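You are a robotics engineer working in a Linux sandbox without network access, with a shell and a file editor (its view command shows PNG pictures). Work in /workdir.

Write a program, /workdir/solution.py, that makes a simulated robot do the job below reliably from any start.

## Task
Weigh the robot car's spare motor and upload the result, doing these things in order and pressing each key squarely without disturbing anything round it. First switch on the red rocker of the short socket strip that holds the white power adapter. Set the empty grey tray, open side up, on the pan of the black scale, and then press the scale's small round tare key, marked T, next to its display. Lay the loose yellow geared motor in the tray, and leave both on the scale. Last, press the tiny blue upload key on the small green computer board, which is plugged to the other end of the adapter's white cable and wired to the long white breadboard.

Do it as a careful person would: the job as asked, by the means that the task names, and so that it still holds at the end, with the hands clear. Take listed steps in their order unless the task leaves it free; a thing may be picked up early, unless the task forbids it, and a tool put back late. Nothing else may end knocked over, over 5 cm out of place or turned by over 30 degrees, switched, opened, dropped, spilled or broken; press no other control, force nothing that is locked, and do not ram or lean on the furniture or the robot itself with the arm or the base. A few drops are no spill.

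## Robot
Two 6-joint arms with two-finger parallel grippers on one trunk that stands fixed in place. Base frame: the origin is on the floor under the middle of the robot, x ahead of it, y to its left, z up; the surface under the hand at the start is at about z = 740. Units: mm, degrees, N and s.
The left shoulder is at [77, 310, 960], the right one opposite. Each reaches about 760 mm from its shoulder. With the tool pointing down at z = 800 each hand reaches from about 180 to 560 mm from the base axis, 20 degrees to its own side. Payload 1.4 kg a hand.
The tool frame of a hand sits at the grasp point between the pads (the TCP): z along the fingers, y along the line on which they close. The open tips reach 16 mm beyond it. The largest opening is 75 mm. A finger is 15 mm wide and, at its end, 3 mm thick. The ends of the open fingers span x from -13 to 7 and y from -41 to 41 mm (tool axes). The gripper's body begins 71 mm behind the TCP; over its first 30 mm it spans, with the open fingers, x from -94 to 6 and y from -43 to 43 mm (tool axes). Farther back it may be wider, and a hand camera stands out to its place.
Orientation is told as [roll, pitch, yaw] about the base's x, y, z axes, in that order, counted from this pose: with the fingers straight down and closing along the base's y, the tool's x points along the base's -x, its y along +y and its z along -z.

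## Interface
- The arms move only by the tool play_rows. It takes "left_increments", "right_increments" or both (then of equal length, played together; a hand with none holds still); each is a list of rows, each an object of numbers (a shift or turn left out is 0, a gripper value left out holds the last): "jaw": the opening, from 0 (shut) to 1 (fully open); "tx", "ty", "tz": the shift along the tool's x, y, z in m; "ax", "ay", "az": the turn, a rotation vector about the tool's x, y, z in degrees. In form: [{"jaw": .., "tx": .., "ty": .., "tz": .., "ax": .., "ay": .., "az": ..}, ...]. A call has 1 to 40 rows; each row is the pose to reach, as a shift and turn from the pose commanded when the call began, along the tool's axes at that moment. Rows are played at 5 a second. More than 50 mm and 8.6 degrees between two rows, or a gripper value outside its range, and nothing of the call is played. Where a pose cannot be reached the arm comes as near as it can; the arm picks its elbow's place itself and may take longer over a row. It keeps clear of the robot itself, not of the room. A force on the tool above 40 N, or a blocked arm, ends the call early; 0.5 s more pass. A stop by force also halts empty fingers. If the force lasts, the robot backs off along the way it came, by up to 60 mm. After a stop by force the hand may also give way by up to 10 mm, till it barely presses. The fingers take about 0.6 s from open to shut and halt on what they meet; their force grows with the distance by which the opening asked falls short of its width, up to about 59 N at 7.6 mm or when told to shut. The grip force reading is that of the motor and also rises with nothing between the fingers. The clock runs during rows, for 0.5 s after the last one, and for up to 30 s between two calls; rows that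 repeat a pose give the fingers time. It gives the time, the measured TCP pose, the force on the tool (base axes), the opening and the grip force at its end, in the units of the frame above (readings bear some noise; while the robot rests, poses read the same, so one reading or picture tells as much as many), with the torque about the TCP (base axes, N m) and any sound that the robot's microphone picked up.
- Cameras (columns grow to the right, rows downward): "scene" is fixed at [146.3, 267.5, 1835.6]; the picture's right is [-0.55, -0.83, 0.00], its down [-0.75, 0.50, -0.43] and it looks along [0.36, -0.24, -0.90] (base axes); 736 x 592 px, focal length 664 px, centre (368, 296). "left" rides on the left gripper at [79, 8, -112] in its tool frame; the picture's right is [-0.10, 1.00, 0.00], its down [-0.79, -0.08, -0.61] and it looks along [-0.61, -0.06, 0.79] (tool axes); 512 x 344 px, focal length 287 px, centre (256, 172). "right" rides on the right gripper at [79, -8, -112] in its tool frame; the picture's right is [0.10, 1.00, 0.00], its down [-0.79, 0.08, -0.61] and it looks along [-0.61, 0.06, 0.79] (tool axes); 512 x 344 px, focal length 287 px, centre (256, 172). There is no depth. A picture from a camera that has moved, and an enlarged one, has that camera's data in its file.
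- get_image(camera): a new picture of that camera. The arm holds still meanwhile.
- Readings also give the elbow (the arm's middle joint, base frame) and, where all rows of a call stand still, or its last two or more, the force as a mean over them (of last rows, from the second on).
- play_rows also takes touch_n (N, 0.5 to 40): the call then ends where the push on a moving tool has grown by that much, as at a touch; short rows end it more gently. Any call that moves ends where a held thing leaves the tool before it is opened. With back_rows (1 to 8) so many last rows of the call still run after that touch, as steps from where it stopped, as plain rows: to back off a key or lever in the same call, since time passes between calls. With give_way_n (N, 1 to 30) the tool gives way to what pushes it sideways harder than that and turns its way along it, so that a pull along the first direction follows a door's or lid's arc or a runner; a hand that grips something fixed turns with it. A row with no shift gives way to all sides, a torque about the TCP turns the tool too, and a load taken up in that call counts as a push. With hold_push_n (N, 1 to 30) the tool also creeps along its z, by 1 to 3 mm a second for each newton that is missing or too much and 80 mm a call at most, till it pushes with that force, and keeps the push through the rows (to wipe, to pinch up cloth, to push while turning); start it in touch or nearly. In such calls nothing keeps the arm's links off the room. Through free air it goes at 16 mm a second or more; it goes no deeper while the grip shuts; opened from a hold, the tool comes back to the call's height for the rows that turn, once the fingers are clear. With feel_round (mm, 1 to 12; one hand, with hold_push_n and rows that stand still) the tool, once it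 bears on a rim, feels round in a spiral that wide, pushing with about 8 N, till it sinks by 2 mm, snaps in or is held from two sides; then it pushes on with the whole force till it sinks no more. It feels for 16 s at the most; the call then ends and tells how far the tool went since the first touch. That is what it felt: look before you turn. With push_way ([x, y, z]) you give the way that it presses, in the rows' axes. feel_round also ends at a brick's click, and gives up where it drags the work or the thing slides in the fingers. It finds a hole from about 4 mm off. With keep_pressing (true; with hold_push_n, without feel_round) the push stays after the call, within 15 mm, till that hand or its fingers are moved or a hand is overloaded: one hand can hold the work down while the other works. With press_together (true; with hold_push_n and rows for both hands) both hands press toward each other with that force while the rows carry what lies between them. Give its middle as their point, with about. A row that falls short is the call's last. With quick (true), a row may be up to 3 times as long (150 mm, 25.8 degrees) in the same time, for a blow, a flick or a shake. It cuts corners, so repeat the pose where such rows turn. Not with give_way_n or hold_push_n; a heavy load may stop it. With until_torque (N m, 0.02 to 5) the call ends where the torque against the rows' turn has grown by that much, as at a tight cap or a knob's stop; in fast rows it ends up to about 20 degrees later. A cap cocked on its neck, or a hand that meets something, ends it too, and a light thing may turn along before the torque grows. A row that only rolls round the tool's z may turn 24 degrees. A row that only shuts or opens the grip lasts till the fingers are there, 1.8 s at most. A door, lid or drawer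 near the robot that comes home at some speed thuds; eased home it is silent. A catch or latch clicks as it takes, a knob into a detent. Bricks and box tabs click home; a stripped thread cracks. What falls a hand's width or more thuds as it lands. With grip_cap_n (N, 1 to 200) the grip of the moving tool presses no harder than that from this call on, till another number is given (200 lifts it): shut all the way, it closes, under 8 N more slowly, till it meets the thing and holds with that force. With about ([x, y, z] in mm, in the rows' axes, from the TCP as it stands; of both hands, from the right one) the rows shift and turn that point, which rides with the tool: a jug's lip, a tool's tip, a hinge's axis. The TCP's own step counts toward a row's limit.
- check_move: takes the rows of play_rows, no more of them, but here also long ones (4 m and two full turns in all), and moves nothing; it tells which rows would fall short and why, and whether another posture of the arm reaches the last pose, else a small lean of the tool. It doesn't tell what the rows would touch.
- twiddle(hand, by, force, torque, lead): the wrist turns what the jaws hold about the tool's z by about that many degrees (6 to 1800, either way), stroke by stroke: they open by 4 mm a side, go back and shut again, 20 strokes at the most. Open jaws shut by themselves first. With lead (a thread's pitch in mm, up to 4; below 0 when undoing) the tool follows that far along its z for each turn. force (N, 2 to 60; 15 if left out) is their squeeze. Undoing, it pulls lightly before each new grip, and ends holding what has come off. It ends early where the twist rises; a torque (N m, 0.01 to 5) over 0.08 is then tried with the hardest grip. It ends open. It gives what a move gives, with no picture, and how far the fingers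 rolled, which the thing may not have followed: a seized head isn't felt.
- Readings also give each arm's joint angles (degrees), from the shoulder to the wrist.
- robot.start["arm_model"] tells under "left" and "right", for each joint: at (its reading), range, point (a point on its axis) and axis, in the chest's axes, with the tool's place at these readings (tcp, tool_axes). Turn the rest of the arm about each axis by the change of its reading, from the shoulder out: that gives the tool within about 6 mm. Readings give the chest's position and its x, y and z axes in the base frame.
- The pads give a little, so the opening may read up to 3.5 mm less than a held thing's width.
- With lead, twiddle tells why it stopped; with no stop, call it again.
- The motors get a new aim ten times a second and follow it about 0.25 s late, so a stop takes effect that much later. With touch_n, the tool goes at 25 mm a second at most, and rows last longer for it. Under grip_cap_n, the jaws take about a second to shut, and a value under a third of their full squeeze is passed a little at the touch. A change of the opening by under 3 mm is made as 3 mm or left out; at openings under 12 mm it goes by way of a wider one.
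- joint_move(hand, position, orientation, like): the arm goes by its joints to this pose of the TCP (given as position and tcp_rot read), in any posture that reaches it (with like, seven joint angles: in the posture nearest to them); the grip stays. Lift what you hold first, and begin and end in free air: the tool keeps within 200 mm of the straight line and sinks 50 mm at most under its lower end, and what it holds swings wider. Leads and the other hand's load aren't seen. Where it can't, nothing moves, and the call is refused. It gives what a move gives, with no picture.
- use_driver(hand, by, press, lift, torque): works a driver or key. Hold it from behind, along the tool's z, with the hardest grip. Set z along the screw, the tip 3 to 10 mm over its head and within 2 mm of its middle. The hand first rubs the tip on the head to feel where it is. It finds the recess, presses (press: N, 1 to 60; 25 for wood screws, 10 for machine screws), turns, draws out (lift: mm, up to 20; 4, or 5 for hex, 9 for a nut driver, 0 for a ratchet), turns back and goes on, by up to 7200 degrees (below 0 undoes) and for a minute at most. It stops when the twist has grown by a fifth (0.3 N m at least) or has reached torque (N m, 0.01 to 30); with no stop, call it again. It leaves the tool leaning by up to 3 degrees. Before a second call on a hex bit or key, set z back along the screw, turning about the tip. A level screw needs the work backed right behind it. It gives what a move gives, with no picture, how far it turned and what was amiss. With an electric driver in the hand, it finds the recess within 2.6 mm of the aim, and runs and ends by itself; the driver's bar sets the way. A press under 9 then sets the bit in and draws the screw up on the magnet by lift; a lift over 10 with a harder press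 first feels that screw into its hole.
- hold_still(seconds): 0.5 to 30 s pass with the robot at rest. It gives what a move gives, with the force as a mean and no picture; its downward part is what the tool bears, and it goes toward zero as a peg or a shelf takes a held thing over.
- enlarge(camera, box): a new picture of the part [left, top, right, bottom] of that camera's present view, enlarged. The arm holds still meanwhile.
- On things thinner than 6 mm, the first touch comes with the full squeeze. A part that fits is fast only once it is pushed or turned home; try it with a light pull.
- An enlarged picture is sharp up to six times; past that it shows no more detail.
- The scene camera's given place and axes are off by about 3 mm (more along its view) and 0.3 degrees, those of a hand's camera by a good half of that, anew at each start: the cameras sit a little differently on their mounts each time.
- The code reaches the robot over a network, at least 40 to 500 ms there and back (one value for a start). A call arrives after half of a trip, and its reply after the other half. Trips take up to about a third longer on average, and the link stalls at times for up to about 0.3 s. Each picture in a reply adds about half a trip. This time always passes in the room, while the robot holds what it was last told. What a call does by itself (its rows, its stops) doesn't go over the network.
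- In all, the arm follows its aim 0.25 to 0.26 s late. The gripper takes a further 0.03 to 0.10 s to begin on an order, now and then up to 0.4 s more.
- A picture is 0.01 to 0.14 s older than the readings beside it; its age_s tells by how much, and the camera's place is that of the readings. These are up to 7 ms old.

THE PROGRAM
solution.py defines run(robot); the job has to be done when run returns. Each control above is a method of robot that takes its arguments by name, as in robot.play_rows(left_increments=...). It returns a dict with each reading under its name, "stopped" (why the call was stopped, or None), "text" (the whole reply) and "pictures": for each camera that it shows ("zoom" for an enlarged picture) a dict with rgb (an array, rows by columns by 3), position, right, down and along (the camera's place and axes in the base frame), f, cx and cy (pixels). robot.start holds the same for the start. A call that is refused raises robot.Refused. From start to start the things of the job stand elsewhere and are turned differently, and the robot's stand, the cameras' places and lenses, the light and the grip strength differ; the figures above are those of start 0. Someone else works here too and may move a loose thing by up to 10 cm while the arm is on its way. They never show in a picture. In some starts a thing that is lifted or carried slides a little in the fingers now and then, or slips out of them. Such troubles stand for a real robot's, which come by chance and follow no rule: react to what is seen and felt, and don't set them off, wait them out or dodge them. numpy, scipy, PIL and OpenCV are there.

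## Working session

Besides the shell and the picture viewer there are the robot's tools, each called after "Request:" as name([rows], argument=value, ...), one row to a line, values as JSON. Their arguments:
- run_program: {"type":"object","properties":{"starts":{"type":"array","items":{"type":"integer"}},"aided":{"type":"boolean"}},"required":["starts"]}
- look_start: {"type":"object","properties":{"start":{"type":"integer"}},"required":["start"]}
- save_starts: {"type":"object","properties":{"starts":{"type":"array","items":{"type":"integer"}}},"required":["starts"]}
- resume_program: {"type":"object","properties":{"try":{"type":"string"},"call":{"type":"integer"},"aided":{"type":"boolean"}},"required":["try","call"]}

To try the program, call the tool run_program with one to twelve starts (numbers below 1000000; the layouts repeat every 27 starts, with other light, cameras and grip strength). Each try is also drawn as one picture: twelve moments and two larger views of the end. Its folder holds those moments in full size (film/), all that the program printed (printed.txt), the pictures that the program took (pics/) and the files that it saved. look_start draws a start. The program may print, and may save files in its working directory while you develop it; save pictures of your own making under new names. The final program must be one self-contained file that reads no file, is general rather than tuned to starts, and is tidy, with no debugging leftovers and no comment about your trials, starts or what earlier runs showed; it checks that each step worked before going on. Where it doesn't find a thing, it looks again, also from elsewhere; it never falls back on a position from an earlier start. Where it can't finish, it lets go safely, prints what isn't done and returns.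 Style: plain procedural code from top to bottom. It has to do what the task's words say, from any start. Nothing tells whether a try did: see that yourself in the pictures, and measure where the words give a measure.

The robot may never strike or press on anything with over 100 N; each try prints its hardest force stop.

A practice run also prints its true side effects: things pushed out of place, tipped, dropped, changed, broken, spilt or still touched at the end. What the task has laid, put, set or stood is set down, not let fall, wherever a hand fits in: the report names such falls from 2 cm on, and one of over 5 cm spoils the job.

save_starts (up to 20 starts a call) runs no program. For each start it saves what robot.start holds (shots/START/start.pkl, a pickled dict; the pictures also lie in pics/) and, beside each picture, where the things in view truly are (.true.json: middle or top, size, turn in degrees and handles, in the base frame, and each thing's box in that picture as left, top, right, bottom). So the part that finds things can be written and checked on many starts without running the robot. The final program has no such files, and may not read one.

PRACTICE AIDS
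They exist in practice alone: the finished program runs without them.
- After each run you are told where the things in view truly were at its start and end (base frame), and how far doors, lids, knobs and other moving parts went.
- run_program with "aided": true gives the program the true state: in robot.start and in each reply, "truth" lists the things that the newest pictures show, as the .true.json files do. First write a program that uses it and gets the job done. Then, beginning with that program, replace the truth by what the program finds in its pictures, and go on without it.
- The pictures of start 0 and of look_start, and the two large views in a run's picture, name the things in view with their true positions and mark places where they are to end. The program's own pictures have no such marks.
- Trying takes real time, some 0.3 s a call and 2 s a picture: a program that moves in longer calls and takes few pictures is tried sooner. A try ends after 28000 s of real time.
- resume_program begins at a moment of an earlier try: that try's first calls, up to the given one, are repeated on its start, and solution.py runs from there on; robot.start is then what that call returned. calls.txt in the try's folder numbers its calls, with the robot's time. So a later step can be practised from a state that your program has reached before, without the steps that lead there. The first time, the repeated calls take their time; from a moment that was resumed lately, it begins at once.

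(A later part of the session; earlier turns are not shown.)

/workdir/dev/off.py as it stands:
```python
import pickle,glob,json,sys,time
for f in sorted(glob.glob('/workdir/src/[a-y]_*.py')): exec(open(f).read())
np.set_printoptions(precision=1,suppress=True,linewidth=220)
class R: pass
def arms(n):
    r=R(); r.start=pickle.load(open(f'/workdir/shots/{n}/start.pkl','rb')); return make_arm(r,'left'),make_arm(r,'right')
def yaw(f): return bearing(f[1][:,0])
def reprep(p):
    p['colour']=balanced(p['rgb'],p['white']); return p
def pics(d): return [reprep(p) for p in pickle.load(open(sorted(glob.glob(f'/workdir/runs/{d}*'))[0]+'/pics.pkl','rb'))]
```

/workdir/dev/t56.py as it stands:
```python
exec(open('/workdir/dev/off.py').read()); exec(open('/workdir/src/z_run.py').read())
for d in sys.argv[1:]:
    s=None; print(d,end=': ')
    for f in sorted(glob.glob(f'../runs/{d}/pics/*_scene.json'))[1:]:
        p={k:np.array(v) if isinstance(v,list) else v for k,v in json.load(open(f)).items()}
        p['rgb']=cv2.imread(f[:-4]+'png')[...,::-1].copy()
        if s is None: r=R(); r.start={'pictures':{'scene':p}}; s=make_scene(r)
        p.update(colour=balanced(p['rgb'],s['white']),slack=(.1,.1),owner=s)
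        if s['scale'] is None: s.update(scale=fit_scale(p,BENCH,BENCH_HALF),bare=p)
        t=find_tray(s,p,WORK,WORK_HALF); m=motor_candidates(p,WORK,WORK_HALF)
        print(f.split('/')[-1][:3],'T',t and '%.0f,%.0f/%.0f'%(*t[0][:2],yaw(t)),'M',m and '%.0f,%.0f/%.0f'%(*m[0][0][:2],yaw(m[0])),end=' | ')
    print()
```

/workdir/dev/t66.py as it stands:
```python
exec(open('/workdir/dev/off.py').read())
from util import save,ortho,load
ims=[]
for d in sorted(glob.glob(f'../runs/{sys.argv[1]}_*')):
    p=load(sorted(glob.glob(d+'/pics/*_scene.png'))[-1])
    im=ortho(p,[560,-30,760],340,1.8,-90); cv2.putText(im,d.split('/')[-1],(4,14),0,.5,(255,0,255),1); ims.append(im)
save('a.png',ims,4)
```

View /workdir/dev/a.png

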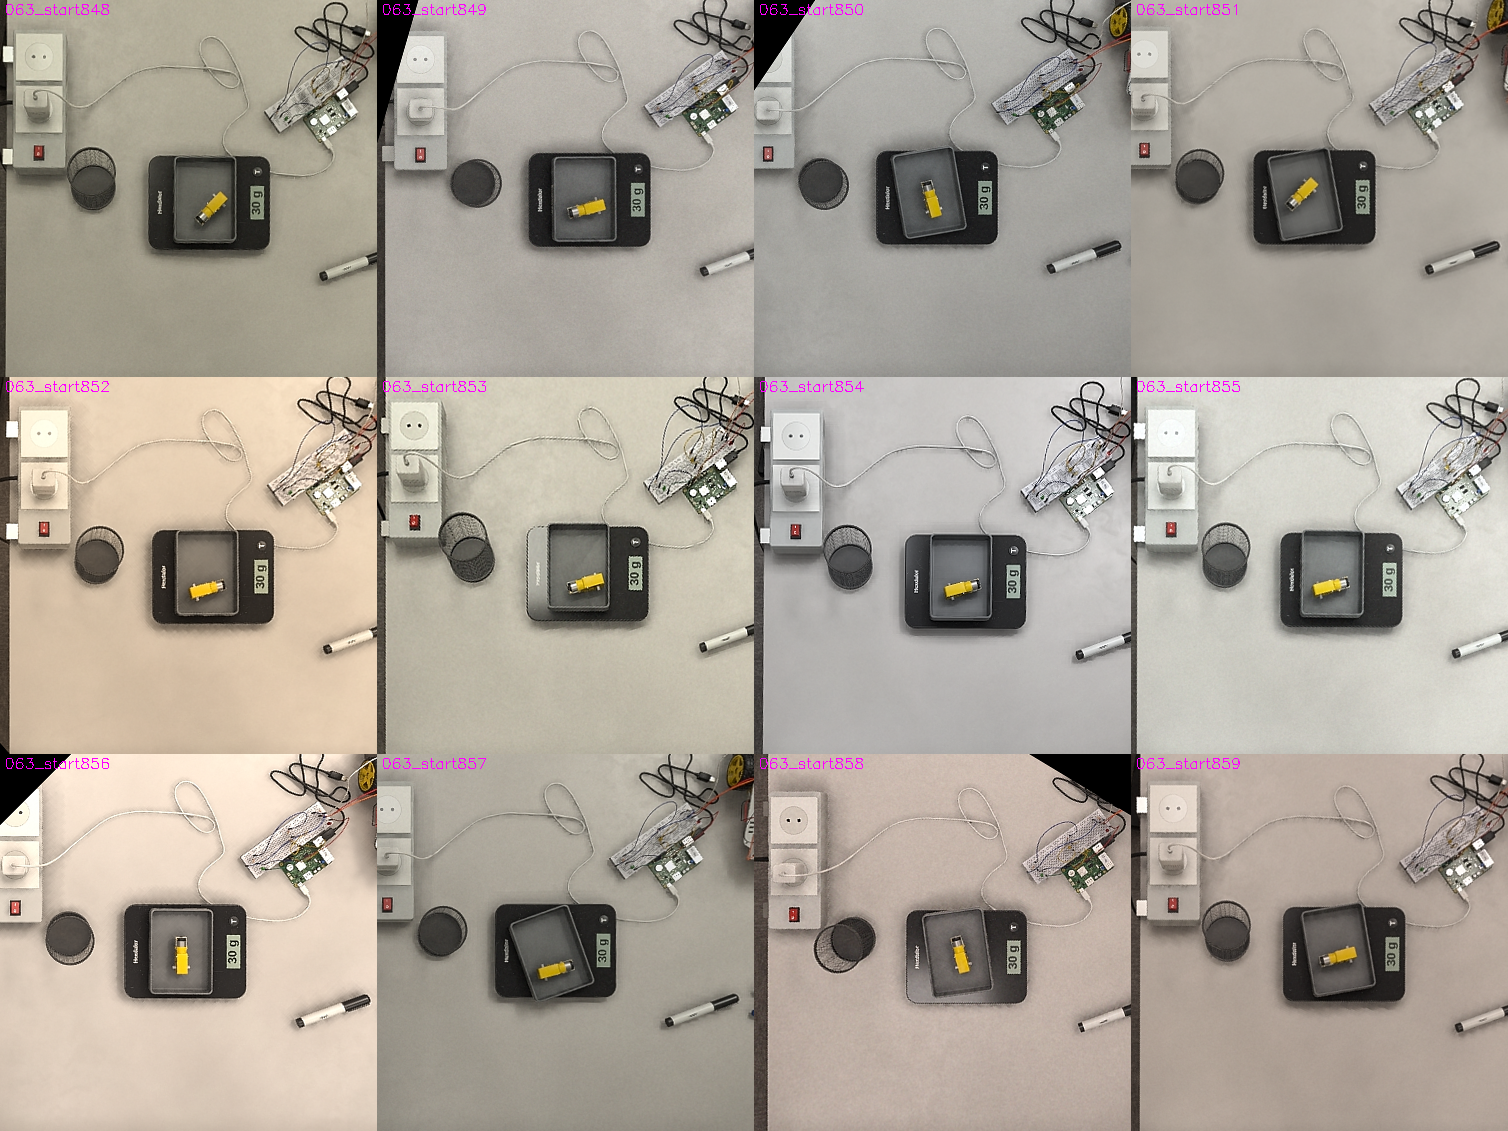

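View /workdir/runs/063_start856/film.png

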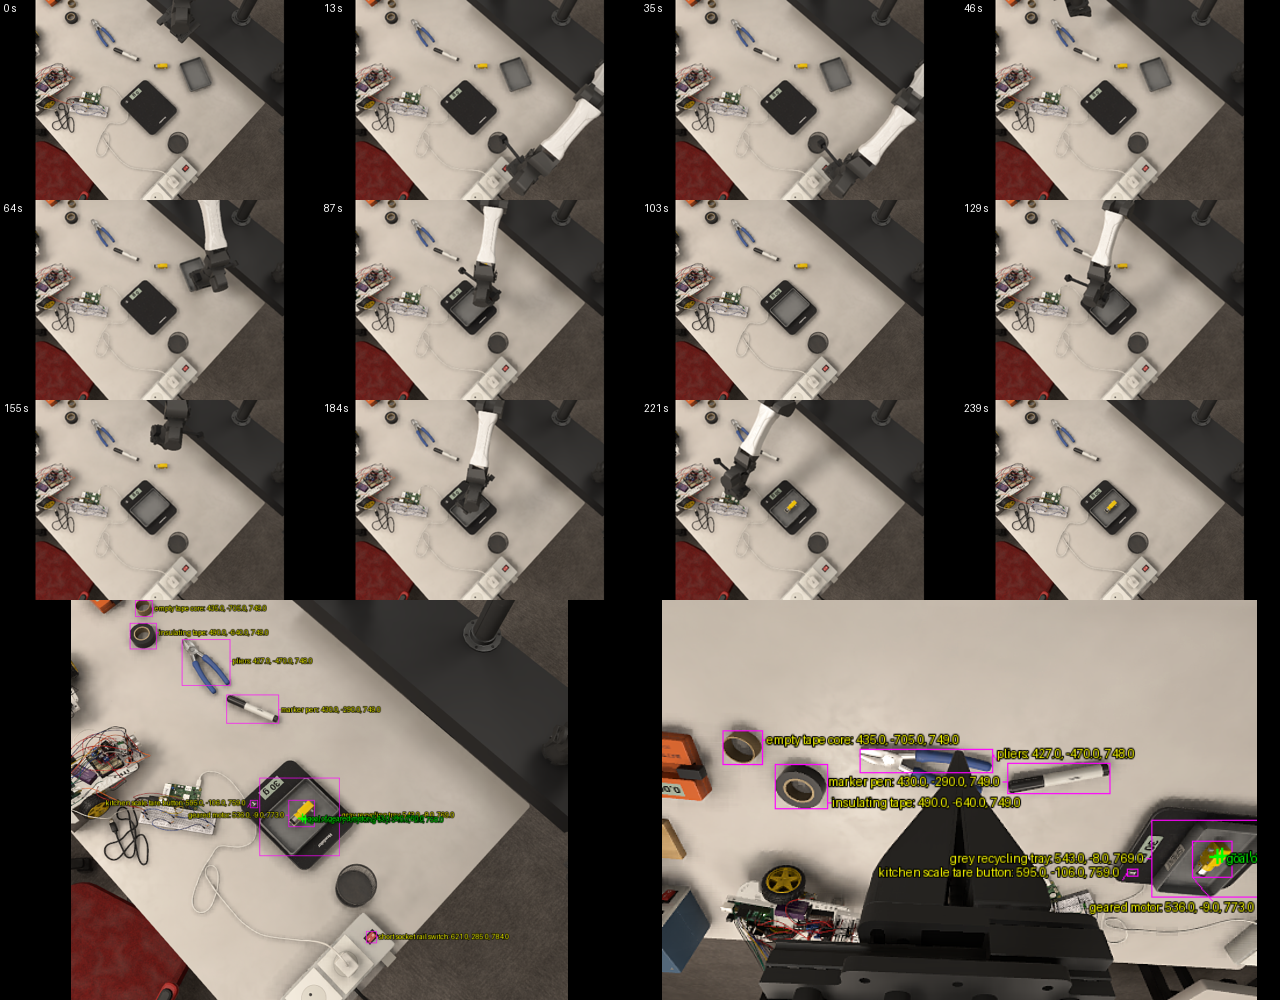

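Request:
run_program(starts=[860,861,862,4321,17003,48611,90210,135791,333334,500017,742019,999983])

```text
start 860: the program ran to its end; ended at 270 s after 195 calls; force stops 0; side effects: none; picture: runs/064_start860/film.png
truly, at the start (base frame, mm): short socket rail switch middle [619.0, 285.0, 784.0], turned to -12.0 degrees (shut -12.0, open 12.0); grey recycling tray middle [296.0, 72.0, 751.0], turned 111.0 degrees; kitchen scale pan top [540.0, -2.0, 758.0], turned 0.0 degrees; kitchen scale tare button middle [595.0, -106.0, 759.0], slid to -0.0 (shut 0.0, open 2.0); geared motor middle [372.0, -127.0, 751.0], turned 96.0 degrees; grey recycling tray floor top [296.0, 72.0, 742.0], turned 111.0 degrees; marker pen middle [430.0, -290.0, 749.0], turned -70.0 degrees; kitchen scale middle [540.0, -20.0, 749.0], turned 0.0 degrees
truly, at the end (base frame, mm): short socket rail switch middle [621.0, 285.0, 784.0], turned to 12.0 degrees (shut -12.0, open 12.0); grey recycling tray middle [546.0, 7.0, 769.0], turned 19.0 degrees; kitchen scale pan top [540.0, -2.0, 758.0], turned 0.0 degrees; kitchen scale tare button middle [595.0, -106.0, 759.0], slid to -0.0 (shut 0.0, open 2.0); geared motor middle [534.0, 6.0, 773.0], turned 121.0 degrees; grey recycling tray floor top [546.0, 7.0, 760.0], turned 19.0 degrees; pliers middle [427.0, -470.0, 748.0], turned -98.0 degrees; marker pen middle [430.0, -290.0, 749.0], turned -70.0 degrees; insulating tape middle [490.0, -640.0, 749.0], turned -90.0 degrees; empty tape core middle [435.0, -705.0, 749.0], turned -90.0 degrees
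truly, parts that move: short socket rail switch turns from -12 (shut) to 12 (open) degrees: -12 at the start, -12 to 12 on the way, 12 at the end; kitchen scale tare button slides from 0 (shut) to 2 (open) mm: -0 at the start, -0 to 2 on the way, -0 at the end; tester plunger slides from 0 (shut) to 8 (open) mm: -0 at the start, -0 to -0 on the way, -0 at the end; upload button slides from 0 (shut) to 1 (open) mm: -0 at the start, -0 to 1 on the way, -0 at the end
The motor is weighed and the result uploaded.

start 861: the program ran to its end; ended at 263 s after 179 calls; force stops 0; side effects: none; picture: runs/064_start861/film.png
truly, at the start (base frame, mm): short socket rail switch middle [619.0, 285.0, 784.0], turned to -12.0 degrees (shut -12.0, open 12.0); grey recycling tray middle [289.0, 18.0, 751.0], turned 172.0 degrees; kitchen scale pan top [540.0, -2.0, 758.0], turned 0.0 degrees; kitchen scale tare button middle [595.0, -106.0, 759.0], slid to -0.0 (shut 0.0, open 2.0); geared motor middle [362.0, -200.0, 751.0], turned -158.0 degrees; grey recycling tray floor top [289.0, 18.0, 742.0], turned 172.0 degrees; marker pen middle [430.0, -290.0, 749.0], turned -70.0 degrees; kitchen scale middle [540.0, -20.0, 749.0], turned 0.0 degrees
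truly, at the end (base frame, mm): short socket rail switch middle [621.0, 285.0, 784.0], turned to 12.0 degrees (shut -12.0, open 12.0); grey recycling tray middle [546.0, -13.0, 769.0], turned 9.0 degrees; kitchen scale pan top [540.0, -2.0, 758.0], turned 0.0 degrees; kitchen scale tare button middle [595.0, -106.0, 759.0], slid to -0.0 (shut 0.0, open 2.0); geared motor middle [549.0, -17.0, 773.0], turned 135.0 degrees; grey recycling tray floor top [546.0, -13.0, 760.0], turned 9.0 degrees; pliers middle [427.0, -470.0, 748.0], turned -98.0 degrees; marker pen middle [430.0, -290.0, 749.0], turned -70.0 degrees; insulating tape middle [490.0, -640.0, 749.0], turned -90.0 degrees; empty tape core middle [435.0, -705.0, 749.0], turned -90.0 degrees
truly, parts that move: short socket rail switch turns from -12 (shut) to 12 (open) degrees: -12 at the start, -12 to 12 on the way, 12 at the end; kitchen scale tare button slides from 0 (shut) to 2 (open) mm: -0 at the start, -0 to 2 on the way, -0 at the end; upload button slides from 0 (shut) to 1 (open) mm: -0 at the start, -0 to 1 on the way, -0 at the end
The motor is weighed and the result uploaded.

start 862: the program ran to its end; ended at 321 s after 203 calls; force stops 0; side effects: none; picture: runs/064_start862/film.png
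truly, at the start (base frame, mm): short socket rail switch middle [669.0, 185.0, 784.0], turned to -12.0 degrees (shut -12.0, open 12.0); grey recycling tray middle [399.0, -4.0, 751.0], turned -2.0 degrees; kitchen scale pan top [590.0, -102.0, 758.0], turned 0.0 degrees; kitchen scale tare button middle [645.0, -206.0, 759.0], slid to -0.0 (shut 0.0, open 2.0); geared motor middle [309.0, -240.0, 751.0], turned -34.0 degrees; grey recycling tray floor top [399.0, -4.0, 742.0], turned -2.0 degrees; marker pen middle [480.0, -390.0, 749.0], turned -70.0 degrees; kitchen scale middle [590.0, -120.0, 749.0], turned 0.0 degrees
truly, at the end (base frame, mm): short socket rail switch middle [671.0, 185.0, 784.0], turned to 12.0 degrees (shut -12.0, open 12.0); grey recycling tray middle [589.0, -104.0, 769.0], turned 0.0 degrees; kitchen scale pan top [590.0, -102.0, 758.0], turned 0.0 degrees; kitchen scale tare button middle [645.0, -206.0, 759.0], slid to -0.0 (shut 0.0, open 2.0); geared motor middle [562.0, -104.0, 773.0], turned 179.0 degrees; grey recycling tray floor top [589.0, -104.0, 760.0], turned 0.0 degrees; marker pen middle [480.0, -390.0, 749.0], turned -70.0 degrees; pliers middle [477.0, -570.0, 748.0], turned -98.0 degrees
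truly, parts that move: short socket rail switch turns from -12 (shut) to 12 (open) degrees: -12 at the start, -12 to 12 on the way, 12 at the end; kitchen scale tare button slides from 0 (shut) to 2 (open) mm: -0 at the start, -0 to 2 on the way, -0 at the end; upload button slides from 0 (shut) to 1 (open) mm: -0 at the start, -0 to 1 on the way, -0 at the end
Trouble: the right hand camera does not find a thing where it was seen
The motor is weighed and the result uploaded.

start 4321: the program ran to its end; ended at 262 s after 179 calls; force stops 0; side effects: none; picture: runs/064_start4321/film.png
truly, at the start (base frame, mm): short socket rail switch middle [619.0, 235.0, 784.0], turned to -12.0 degrees (shut -12.0, open 12.0); grey recycling tray middle [339.0, 14.0, 751.0], turned 79.0 degrees; kitchen scale pan top [540.0, -52.0, 758.0], turned 0.0 degrees; kitchen scale tare button middle [595.0, -156.0, 759.0], slid to -0.0 (shut 0.0, open 2.0); geared motor middle [301.0, -195.0, 751.0], turned -19.0 degrees; grey recycling tray floor top [339.0, 14.0, 742.0], turned 79.0 degrees; marker pen middle [430.0, -340.0, 749.0], turned -70.0 degrees; kitchen scale middle [540.0, -70.0, 749.0], turned 0.0 degrees
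truly, at the end (base frame, mm): short socket rail switch middle [621.0, 235.0, 784.0], turned to 12.0 degrees (shut -12.0, open 12.0); grey recycling tray middle [553.0, -54.0, 769.0], turned -180.0 degrees; kitchen scale pan top [540.0, -52.0, 758.0], turned 0.0 degrees; kitchen scale tare button middle [595.0, -156.0, 759.0], slid to -0.0 (shut 0.0, open 2.0); geared motor middle [547.0, -54.0, 773.0], turned -60.0 degrees; grey recycling tray floor top [553.0, -54.0, 760.0], turned -180.0 degrees; pliers middle [427.0, -520.0, 748.0], turned -98.0 degrees; marker pen middle [430.0, -340.0, 749.0], turned -70.0 degrees; insulating tape middle [490.0, -690.0, 749.0], turned -90.0 degrees; empty tape core middle [435.0, -755.0, 749.0], turned -90.0 degrees
truly, parts that move: short socket rail switch turns from -12 (shut) to 12 (open) degrees: -12 at the start, -12 to 12 on the way, 12 at the end; kitchen scale tare button slides from 0 (shut) to 2 (open) mm: -0 at the start, -0 to 2 on the way, -0 at the end; upload button slides from 0 (shut) to 1 (open) mm: -0 at the start, -0 to 1 on the way, -0 at the end
The motor is weighed and the result uploaded.

start 17003: the program ran to its end; ended at 245 s after 192 calls; force stops 0; side effects: none; picture: runs/064_start17003/film.png
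truly, at the start (base frame, mm): short socket rail switch middle [619.0, 285.0, 784.0], turned to -12.0 degrees (shut -12.0, open 12.0); grey recycling tray middle [264.0, 75.0, 751.0], turned -145.0 degrees; kitchen scale pan top [540.0, -2.0, 758.0], turned 0.0 degrees; kitchen scale tare button middle [595.0, -106.0, 759.0], slid to -0.0 (shut 0.0, open 2.0); geared motor middle [246.0, -87.0, 751.0], turned -175.0 degrees; grey recycling tray floor top [264.0, 75.0, 742.0], turned -145.0 degrees; marker pen middle [430.0, -290.0, 749.0], turned -70.0 degrees; kitchen scale middle [540.0, -20.0, 749.0], turned 0.0 degrees
truly, at the end (base frame, mm): short socket rail switch middle [621.0, 285.0, 784.0], turned to 12.0 degrees (shut -12.0, open 12.0); grey recycling tray middle [543.0, -1.0, 769.0], turned 160.0 degrees; kitchen scale pan top [540.0, -2.0, 758.0], turned 0.0 degrees; kitchen scale tare button middle [595.0, -106.0, 759.0], slid to -0.0 (shut 0.0, open 2.0); geared motor middle [542.0, -5.0, 773.0], turned 165.0 degrees; grey recycling tray floor top [543.0, -1.0, 760.0], turned 160.0 degrees; pliers middle [427.0, -470.0, 748.0], turned -98.0 degrees; marker pen middle [430.0, -290.0, 749.0], turned -70.0 degrees; insulating tape middle [490.0, -640.0, 749.0], turned -90.0 degrees; empty tape core middle [435.0, -705.0, 749.0], turned -90.0 degrees
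truly, parts that move: short socket rail switch turns from -12 (shut) to 12 (open) degrees: -12 at the start, -12 to 12 on the way, 12 at the end; kitchen scale tare button slides from 0 (shut) to 2 (open) mm: -0 at the start, -0 to 2 on the way, -0 at the end; upload button slides from 0 (shut) to 1 (open) mm: -0 at the start, -0 to 1 on the way, -0 at the end
The motor is weighed and the result uploaded.

start 48611: the program ran to its end; ended at 271 s after 200 calls; force stops 0; side effects: none; picture: runs/064_start48611/film.png
truly, at the start (base frame, mm): short socket rail switch middle [619.0, 235.0, 784.0], turned to -12.0 degrees (shut -12.0, open 12.0); grey recycling tray middle [364.0, -99.0, 751.0], turned 80.0 degrees; kitchen scale pan top [540.0, -52.0, 758.0], turned 0.0 degrees; kitchen scale tare button middle [595.0, -156.0, 759.0], slid to -0.0 (shut 0.0, open 2.0); geared motor middle [501.0, -227.0, 751.0], turned -149.0 degrees; grey recycling tray floor top [364.0, -99.0, 742.0], turned 80.0 degrees; marker pen middle [430.0, -340.0, 749.0], turned -70.0 degrees; kitchen scale middle [540.0, -70.0, 749.0], turned 0.0 degrees
truly, at the end (base frame, mm): short socket rail switch middle [621.0, 235.0, 784.0], turned to 12.0 degrees (shut -12.0, open 12.0); grey recycling tray middle [548.0, -60.0, 769.0], turned -180.0 degrees; kitchen scale pan top [540.0, -52.0, 758.0], turned 0.0 degrees; kitchen scale tare button middle [595.0, -156.0, 759.0], slid to -0.0 (shut 0.0, open 2.0); geared motor middle [551.0, -51.0, 773.0], turned -90.0 degrees; grey recycling tray floor top [548.0, -60.0, 760.0], turned -180.0 degrees; pliers middle [427.0, -520.0, 748.0], turned -98.0 degrees; marker pen middle [430.0, -340.0, 749.0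], turned -70.0 degrees; insulating tape middle [490.0, -690.0, 749.0], turned -90.0 degrees; empty tape core middle [435.0, -755.0, 749.0], turned -90.0 degrees
truly, parts that move: short socket rail switch turns from -12 (shut) to 12 (open) degrees: -12 at the start, -12 to 12 on the way, 12 at the end; kitchen scale tare button slides from 0 (shut) to 2 (open) mm: -0 at the start, -0 to 2 on the way, -0 at the end; upload button slides from 0 (shut) to 1 (open) mm: -0 at the start, -0 to 1 on the way, -0 at the end
The motor is weighed and the result uploaded.

start 90210: the program ran to its end; ended at 247 s after 198 calls; force stops 0; side effects: none; picture: runs/064_start90210/film.png
truly, at the start (base frame, mm): short socket rail switch middle [619.0, 285.0, 784.0], turned to -12.0 degrees (shut -12.0, open 12.0); grey recycling tray middle [364.0, -58.0, 751.0], turned 110.0 degrees; kitchen scale pan top [540.0, -2.0, 758.0], turned 0.0 degrees; kitchen scale tare button middle [595.0, -106.0, 759.0], slid to -0.0 (shut 0.0, open 2.0); geared motor middle [260.0, -75.0, 751.0], turned -8.0 degrees; grey recycling tray floor top [364.0, -58.0, 742.0], turned 110.0 degrees; marker pen middle [430.0, -290.0, 749.0], turned -70.0 degrees; kitchen scale middle [540.0, -20.0, 749.0], turned 0.0 degrees
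truly, at the end (base frame, mm): short socket rail switch middle [621.0, 285.0, 784.0], turned to 12.0 degrees (shut -12.0, open 12.0); grey recycling tray middle [532.0, -4.0, 769.0], turned 180.0 degrees; kitchen scale pan top [540.0, -2.0, 758.0], turned 0.0 degrees; kitchen scale tare button middle [595.0, -106.0, 759.0], slid to -0.0 (shut 0.0, open 2.0); geared motor middle [538.0, -5.0, 773.0], turned -31.0 degrees; grey recycling tray floor top [532.0, -4.0, 760.0], turned 180.0 degrees; pliers middle [427.0, -470.0, 748.0], turned -98.0 degrees; marker pen middle [430.0, -290.0, 749.0], turned -70.0 degrees; insulating tape middle [490.0, -640.0, 749.0], turned -90.0 degrees; empty tape core middle [435.0, -705.0, 749.0], turned -90.0 degrees
truly, parts that move: short socket rail switch turns from -12 (shut) to 12 (open) degrees: -12 at the start, -12 to 12 on the way, 12 at the end; kitchen scale tare button slides from 0 (shut) to 2 (open) mm: -0 at the start, -0 to 2 on the way, -0 at the end; upload button slides from 0 (shut) to 1 (open) mm: -0 at the start, -0 to 1 on the way, -0 at the end
The motor is weighed and the result uploaded.

start 135791: the program ran to its end; ended at 258 s after 191 calls; force stops 0; side effects: none; picture: runs/064_start135791/film.png
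truly, at the start (base frame, mm): short socket rail switch middle [619.0, 235.0, 784.0], turned to -12.0 degrees (shut -12.0, open 12.0); grey recycling tray middle [331.0, 38.0, 751.0], turned 31.0 degrees; kitchen scale pan top [540.0, -52.0, 758.0], turned 0.0 degrees; kitchen scale tare button middle [595.0, -156.0, 759.0], slid to -0.0 (shut 0.0, open 2.0); geared motor middle [311.0, -321.0, 751.0], turned -57.0 degrees; grey recycling tray floor top [331.0, 38.0, 742.0], turned 31.0 degrees; marker pen middle [430.0, -340.0, 749.0], turned -70.0 degrees; kitchen scale middle [540.0, -70.0, 749.0], turned 0.0 degrees
truly, at the end (base frame, mm): short socket rail switch middle [621.0, 235.0, 784.0], turned to 12.0 degrees (shut -12.0, open 12.0); grey recycling tray middle [540.0, -51.0, 769.0], turned 1.0 degrees; kitchen scale pan top [540.0, -52.0, 758.0], turned 0.0 degrees; kitchen scale tare button middle [595.0, -156.0, 759.0], slid to -0.0 (shut 0.0, open 2.0); geared motor middle [532.0, -50.0, 773.0], turned 46.0 degrees; grey recycling tray floor top [540.0, -51.0, 760.0], turned 1.0 degrees; pliers middle [427.0, -520.0, 748.0], turned -98.0 degrees; marker pen middle [430.0, -340.0, 749.0], turned -70.0 degrees; insulating tape middle [490.0, -690.0, 749.0], turned -90.0 degrees; empty tape core middle [435.0, -755.0, 749.0], turned -90.0 degrees
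truly, parts that move: short socket rail switch turns from -12 (shut) to 12 (open) degrees: -12 at the start, -12 to 12 on the way, 12 at the end; kitchen scale tare button slides from 0 (shut) to 2 (open) mm: -0 at the start, -0 to 2 on the way, -0 at the end; upload button slides from 0 (shut) to 1 (open) mm: -0 at the start, -0 to 1 on the way, -0 at the end
The motor is weighed and the result uploaded.

start 333334: the program ran to its end; ended at 267 s after 189 calls; force stops 0; side effects: none; picture: runs/064_start333334/film.png
truly, at the start (base frame, mm): short socket rail switch middle [619.0, 285.0, 784.0], turned to -12.0 degrees (shut -12.0, open 12.0); grey recycling tray middle [269.0, 22.0, 751.0], turned -115.0 degrees; kitchen scale pan top [540.0, -2.0, 758.0], turned 0.0 degrees; kitchen scale tare button middle [595.0, -106.0, 759.0], slid to -0.0 (shut 0.0, open 2.0); geared motor middle [356.0, -124.0, 751.0], turned 48.0 degrees; grey recycling tray floor top [269.0, 22.0, 742.0], turned -115.0 degrees; marker pen middle [430.0, -290.0, 749.0], turned -70.0 degrees; kitchen scale middle [540.0, -20.0, 749.0], turned 0.0 degrees
truly, at the end (base frame, mm): short socket rail switch middle [621.0, 285.0, 784.0], turned to 12.0 degrees (shut -12.0, open 12.0); grey recycling tray middle [547.0, -11.0, 769.0], turned 0.0 degrees; kitchen scale pan top [540.0, -2.0, 758.0], turned 0.0 degrees; kitchen scale tare button middle [595.0, -106.0, 759.0], slid to -0.0 (shut 0.0, open 2.0); geared motor middle [543.0, -18.0, 773.0], turned 105.0 degrees; grey recycling tray floor top [547.0, -11.0, 760.0], turned 0.0 degrees; pliers middle [427.0, -470.0, 748.0], turned -98.0 degrees; marker pen middle [430.0, -290.0, 749.0],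 turned -70.0 degrees; insulating tape middle [490.0, -640.0, 749.0], turned -90.0 degrees; empty tape core middle [435.0, -705.0, 749.0], turned -90.0 degrees
truly, parts that move: short socket rail switch turns from -12 (shut) to 12 (open) degrees: -12 at the start, -12 to 12 on the way, 12 at the end; kitchen scale tare button slides from 0 (shut) to 2 (open) mm: -0 at the start, -0 to 2 on the way, -0 at the end; upload button slides from 0 (shut) to 1 (open) mm: -0 at the start, -0 to 1 on the way, -0 at the end
The motor is weighed and the result uploaded.

start 500017: the program ran to its end; ended at 224 s after 185 calls; force stops 0; side effects: none; picture: runs/064_start500017/film.png
truly, at the start (base frame, mm): short socket rail switch middle [619.0, 235.0, 784.0], turned to -12.0 degrees (shut -12.0, open 12.0); grey recycling tray middle [351.0, -79.0, 751.0], turned 12.0 degrees; kitchen scale pan top [540.0, -52.0, 758.0], turned 0.0 degrees; kitchen scale tare button middle [595.0, -156.0, 759.0], slid to -0.0 (shut 0.0, open 2.0); geared motor middle [404.0, -240.0, 751.0], turned 82.0 degrees; grey recycling tray floor top [351.0, -79.0, 742.0], turned 12.0 degrees; marker pen middle [430.0, -340.0, 749.0], turned -70.0 degrees; kitchen scale middle [540.0, -70.0, 749.0], turned 0.0 degrees; pliers middle [427.0, -520.0, 748.0], turned -98.0 degrees
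truly, at the end (base frame, mm): short socket rail switch middle [621.0, 235.0, 784.0], turned to 12.0 degrees (shut -12.0, open 12.0); grey recycling tray middle [532.0, -51.0, 769.0], turned 0.0 degrees; kitchen scale pan top [540.0, -52.0, 758.0], turned 0.0 degrees; kitchen scale tare button middle [595.0, -156.0, 759.0], slid to -0.0 (shut 0.0, open 2.0); geared motor middle [506.0, -55.0, 773.0], turned 15.0 degrees; grey recycling tray floor top [532.0, -51.0, 760.0], turned 0.0 degrees; pliers middle [427.0, -520.0, 748.0], turned -98.0 degrees; marker pen middle [430.0, -340.0, 749.0], turned -70.0 degrees; insulating tape middle [490.0, -690.0, 749.0], turned -90.0 degrees; empty tape core middle [435.0, -755.0, 749.0], turned -90.0 degrees
truly, parts that move: short socket rail switch turns from -12 (shut) to 12 (open) degrees: -12 at the start, -12 to 12 on the way, 12 at the end; kitchen scale tare button slides from 0 (shut) to 2 (open) mm: -0 at the start, -0 to 2 on the way, -0 at the end; upload button slides from 0 (shut) to 1 (open) mm: -0 at the start, -0 to 1 on the way, -0 at the end
The motor is weighed and the result uploaded.

start 742019: the program ran to its end; ended at 259 s after 186 calls; force stops 0; side effects: none; picture: runs/064_start742019/film.png
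truly, at the start (base frame, mm): short socket rail switch middle [619.0, 235.0, 784.0], turned to -12.0 degrees (shut -12.0, open 12.0); grey recycling tray middle [333.0, 56.0, 751.0], turned -60.0 degrees; kitchen scale pan top [540.0, -52.0, 758.0], turned 0.0 degrees; kitchen scale tare button middle [595.0, -156.0, 759.0], slid to -0.0 (shut 0.0, open 2.0); geared motor middle [403.0, -157.0, 751.0], turned 141.0 degrees; grey recycling tray floor top [333.0, 56.0, 742.0], turned -60.0 degrees; kitchen scale middle [540.0, -70.0, 749.0], turned 0.0 degrees; marker pen middle [430.0, -340.0, 749.0], turned -70.0 degrees
truly, at the end (base frame, mm): short socket rail switch middle [621.0, 235.0, 784.0], turned to 12.0 degrees (shut -12.0, open 12.0); grey recycling tray middle [542.0, -48.0, 769.0], turned 0.0 degrees; kitchen scale pan top [540.0, -52.0, 758.0], turned 0.0 degrees; kitchen scale tare button middle [595.0, -156.0, 759.0], slid to -0.0 (shut 0.0, open 2.0); geared motor middle [538.0, -50.0, 773.0], turned 134.0 degrees; grey recycling tray floor top [542.0, -48.0, 760.0], turned 0.0 degrees; pliers middle [427.0, -520.0, 748.0], turned -98.0 degrees; marker pen middle [430.0, -340.0, 749.0], turned -70.0 degrees; insulating tape middle [490.0, -690.0, 749.0], turned -90.0 degrees; empty tape core middle [435.0, -755.0, 749.0], turned -90.0 degrees
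truly, parts that move: short socket rail switch turns from -12 (shut) to 12 (open) degrees: -12 at the start, -12 to 12 on the way, 12 at the end; kitchen scale tare button slides from 0 (shut) to 2 (open) mm: -0 at the start, -0 to 2 on the way, -0 at the end; upload button slides from 0 (shut) to 1 (open) mm: -0 at the start, -0 to 1 on the way, -0 at the end
The motor is weighed and the result uploaded.

start 999983: the program ran to its end; ended at 246 s after 191 calls; force stops 0; side effects: none; picture: runs/064_start999983/film.png
truly, at the start (base frame, mm): short socket rail switch middle [619.0, 235.0, 784.0], turned to -12.0 degrees (shut -12.0, open 12.0); grey recycling tray middle [364.0, -99.0, 751.0], turned 80.0 degrees; kitchen scale pan top [540.0, -52.0, 758.0], turned 0.0 degrees; kitchen scale tare button middle [595.0, -156.0, 759.0], slid to -0.0 (shut 0.0, open 2.0); geared motor middle [501.0, -227.0, 751.0], turned -149.0 degrees; grey recycling tray floor top [364.0, -99.0, 742.0], turned 80.0 degrees; marker pen middle [430.0, -340.0, 749.0], turned -70.0 degrees; kitchen scale middle [540.0, -70.0, 749.0], turned 0.0 degrees
truly, at the end (base frame, mm): short socket rail switch middle [621.0, 235.0, 784.0], turned to 12.0 degrees (shut -12.0, open 12.0); grey recycling tray middle [549.0, -59.0, 769.0], turned -180.0 degrees; kitchen scale pan top [540.0, -52.0, 758.0], turned 0.0 degrees; kitchen scale tare button middle [595.0, -156.0, 759.0], slid to -0.0 (shut 0.0, open 2.0); geared motor middle [538.0, -62.0, 773.0], turned -120.0 degrees; grey recycling tray floor top [549.0, -59.0, 760.0], turned -180.0 degrees; pliers middle [427.0, -520.0, 748.0], turned -98.0 degrees; marker pen middle [430.0, -340.0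, 749.0], turned -70.0 degrees; insulating tape middle [490.0, -690.0, 749.0], turned -90.0 degrees; empty tape core middle [435.0, -755.0, 749.0], turned -90.0 degrees
truly, parts that move: short socket rail switch turns from -12 (shut) to 12 (open) degrees: -12 at the start, -12 to 12 on the way, 12 at the end; kitchen scale tare button slides from 0 (shut) to 2 (open) mm: -0 at the start, -0 to 2 on the way, -0 at the end; upload button slides from 0 (shut) to 1 (open) mm: -0 at the start, -0 to 1 on the way, -0 at the end
Trouble: the right hand camera does not find a thing where it was seen
The motor is weighed and the result uploaded.
```

```bash
cd /workdir/dev; python3 t56.py 064_start862 064_start999983; python3 t66.py 064; cd ..; cmp solution.py dev/final_v5.py && cmp solution.py runs/064_start999983/solution.py && echo same; grep -nE "open\(|pickle|truth|json|print\(" solution.py; for d in runs/06[234]_start*; do echo -n "$(basename $d):$(ls $d/pics/*_scene.png | wc -l) "; done; echo
```

```text
064_start862: 002 T 392,-2/0 M 306,-240/59 | 039 T 392,-2/0 M 306,-240/59 | 075 T 420,85/0 M 306,-240/59 | 123 T 582,-100/0 M 306,-240/59 | 157 T 582,-100/0 M 306,-240/59 | 199 T 582,-100/0 M 563,-112/-90 | 237 T 582,-100/0 M 563,-112/-90 | 
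064_start999983: 002 T 355,-100/80 M 500,-230/-61 | 044 T 355,-100/80 M 500,-230/-61 | 103 T 538,-60/0 M 500,-230/-60 | 136 T 538,-60/0 M 500,-230/-60 | 151 T 538,-60/0 M 448,-231/-51 | 188 T 540,-62/0 M 544,-70/-32 | 220 T 540,-62/0 M 544,-70/-32 | 
same
1384:                print('The motor is weighed and the result uploaded.')
1392:            print('Trouble:', trouble)
1394:    print('Not done:', '; '.join(words for step, words in STEPS.items() if not done[step]) or 'the last check')
062_start836:7 062_start837:7 062_start838:7 062_start839:7 062_start840:8 062_start841:8 062_start842:7 062_start843:7 062_start844:7 062_start845:7 062_start846:8 062_start847:7 063_start848:7 063_start849:7 063_start850:7 063_start851:7 063_start852:7 063_start853:8 063_start854:7 063_start855:7 063_start856:7 063_start857:7 063_start858:7 063_start859:7 064_start135791:7 064_start17003:7 064_start333334:7 064_start4321:7 064_start48611:7 064_start500017:7 064_start742019:7 064_start860:7 064_start861:7 064_start862:8 064_start90210:7 064_start999983:8 
```

View /workdir/dev/a.png

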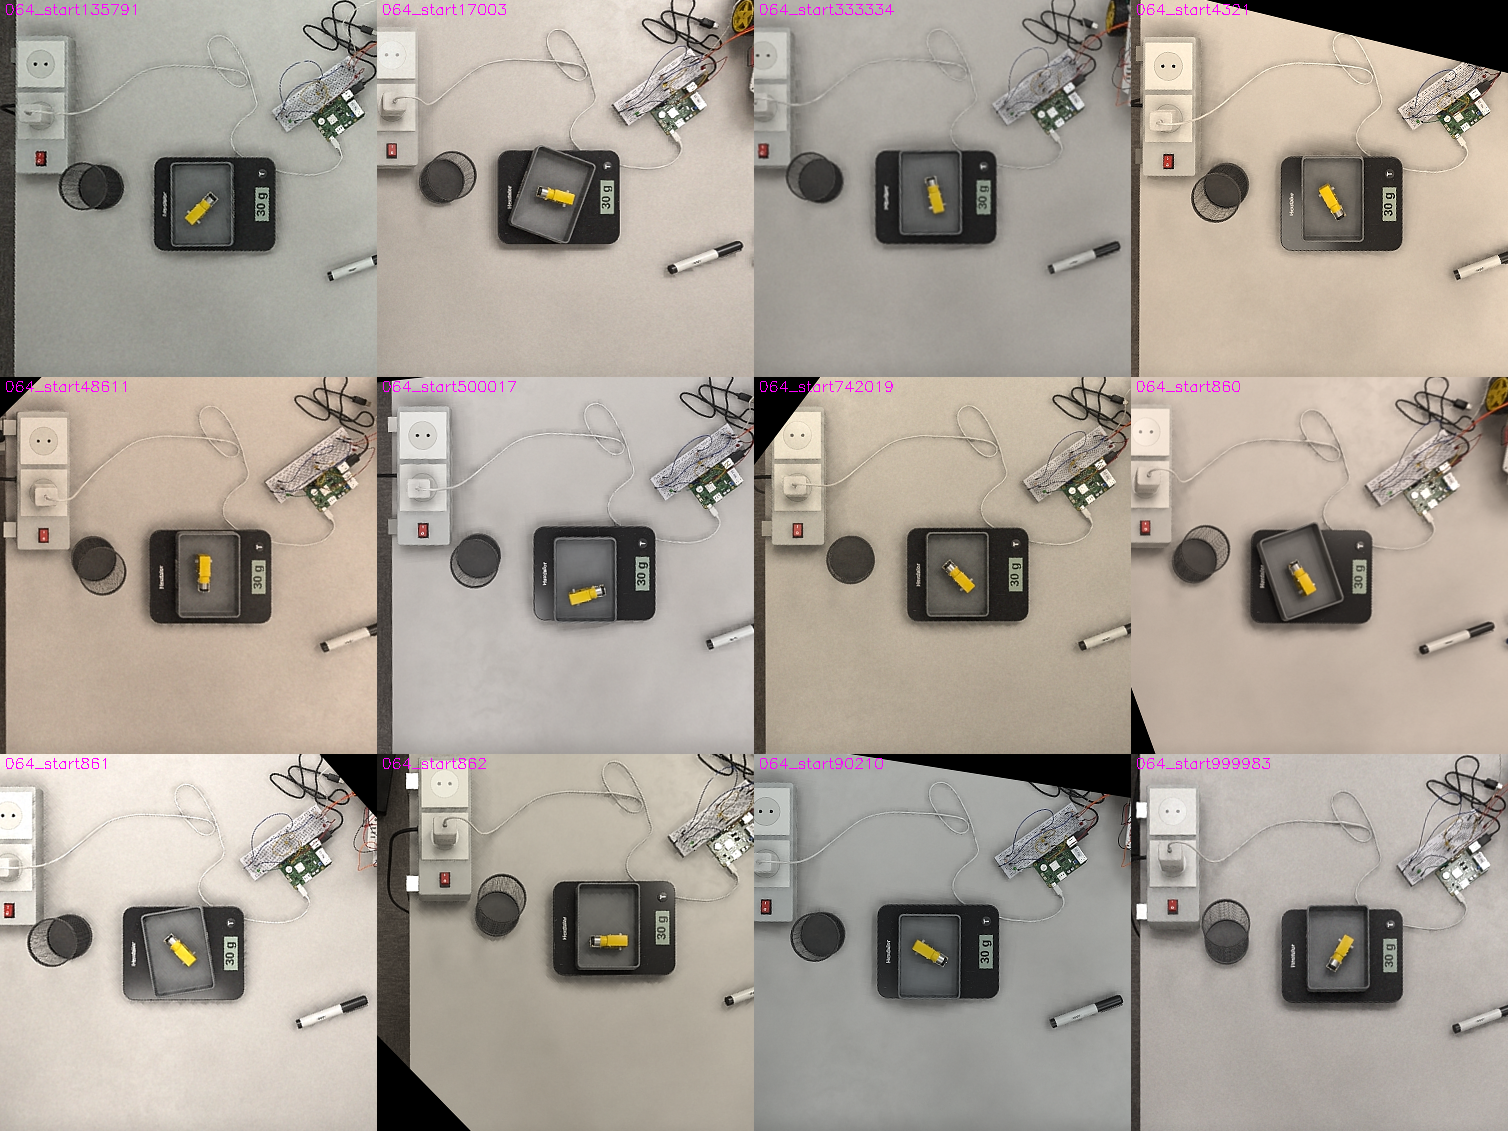

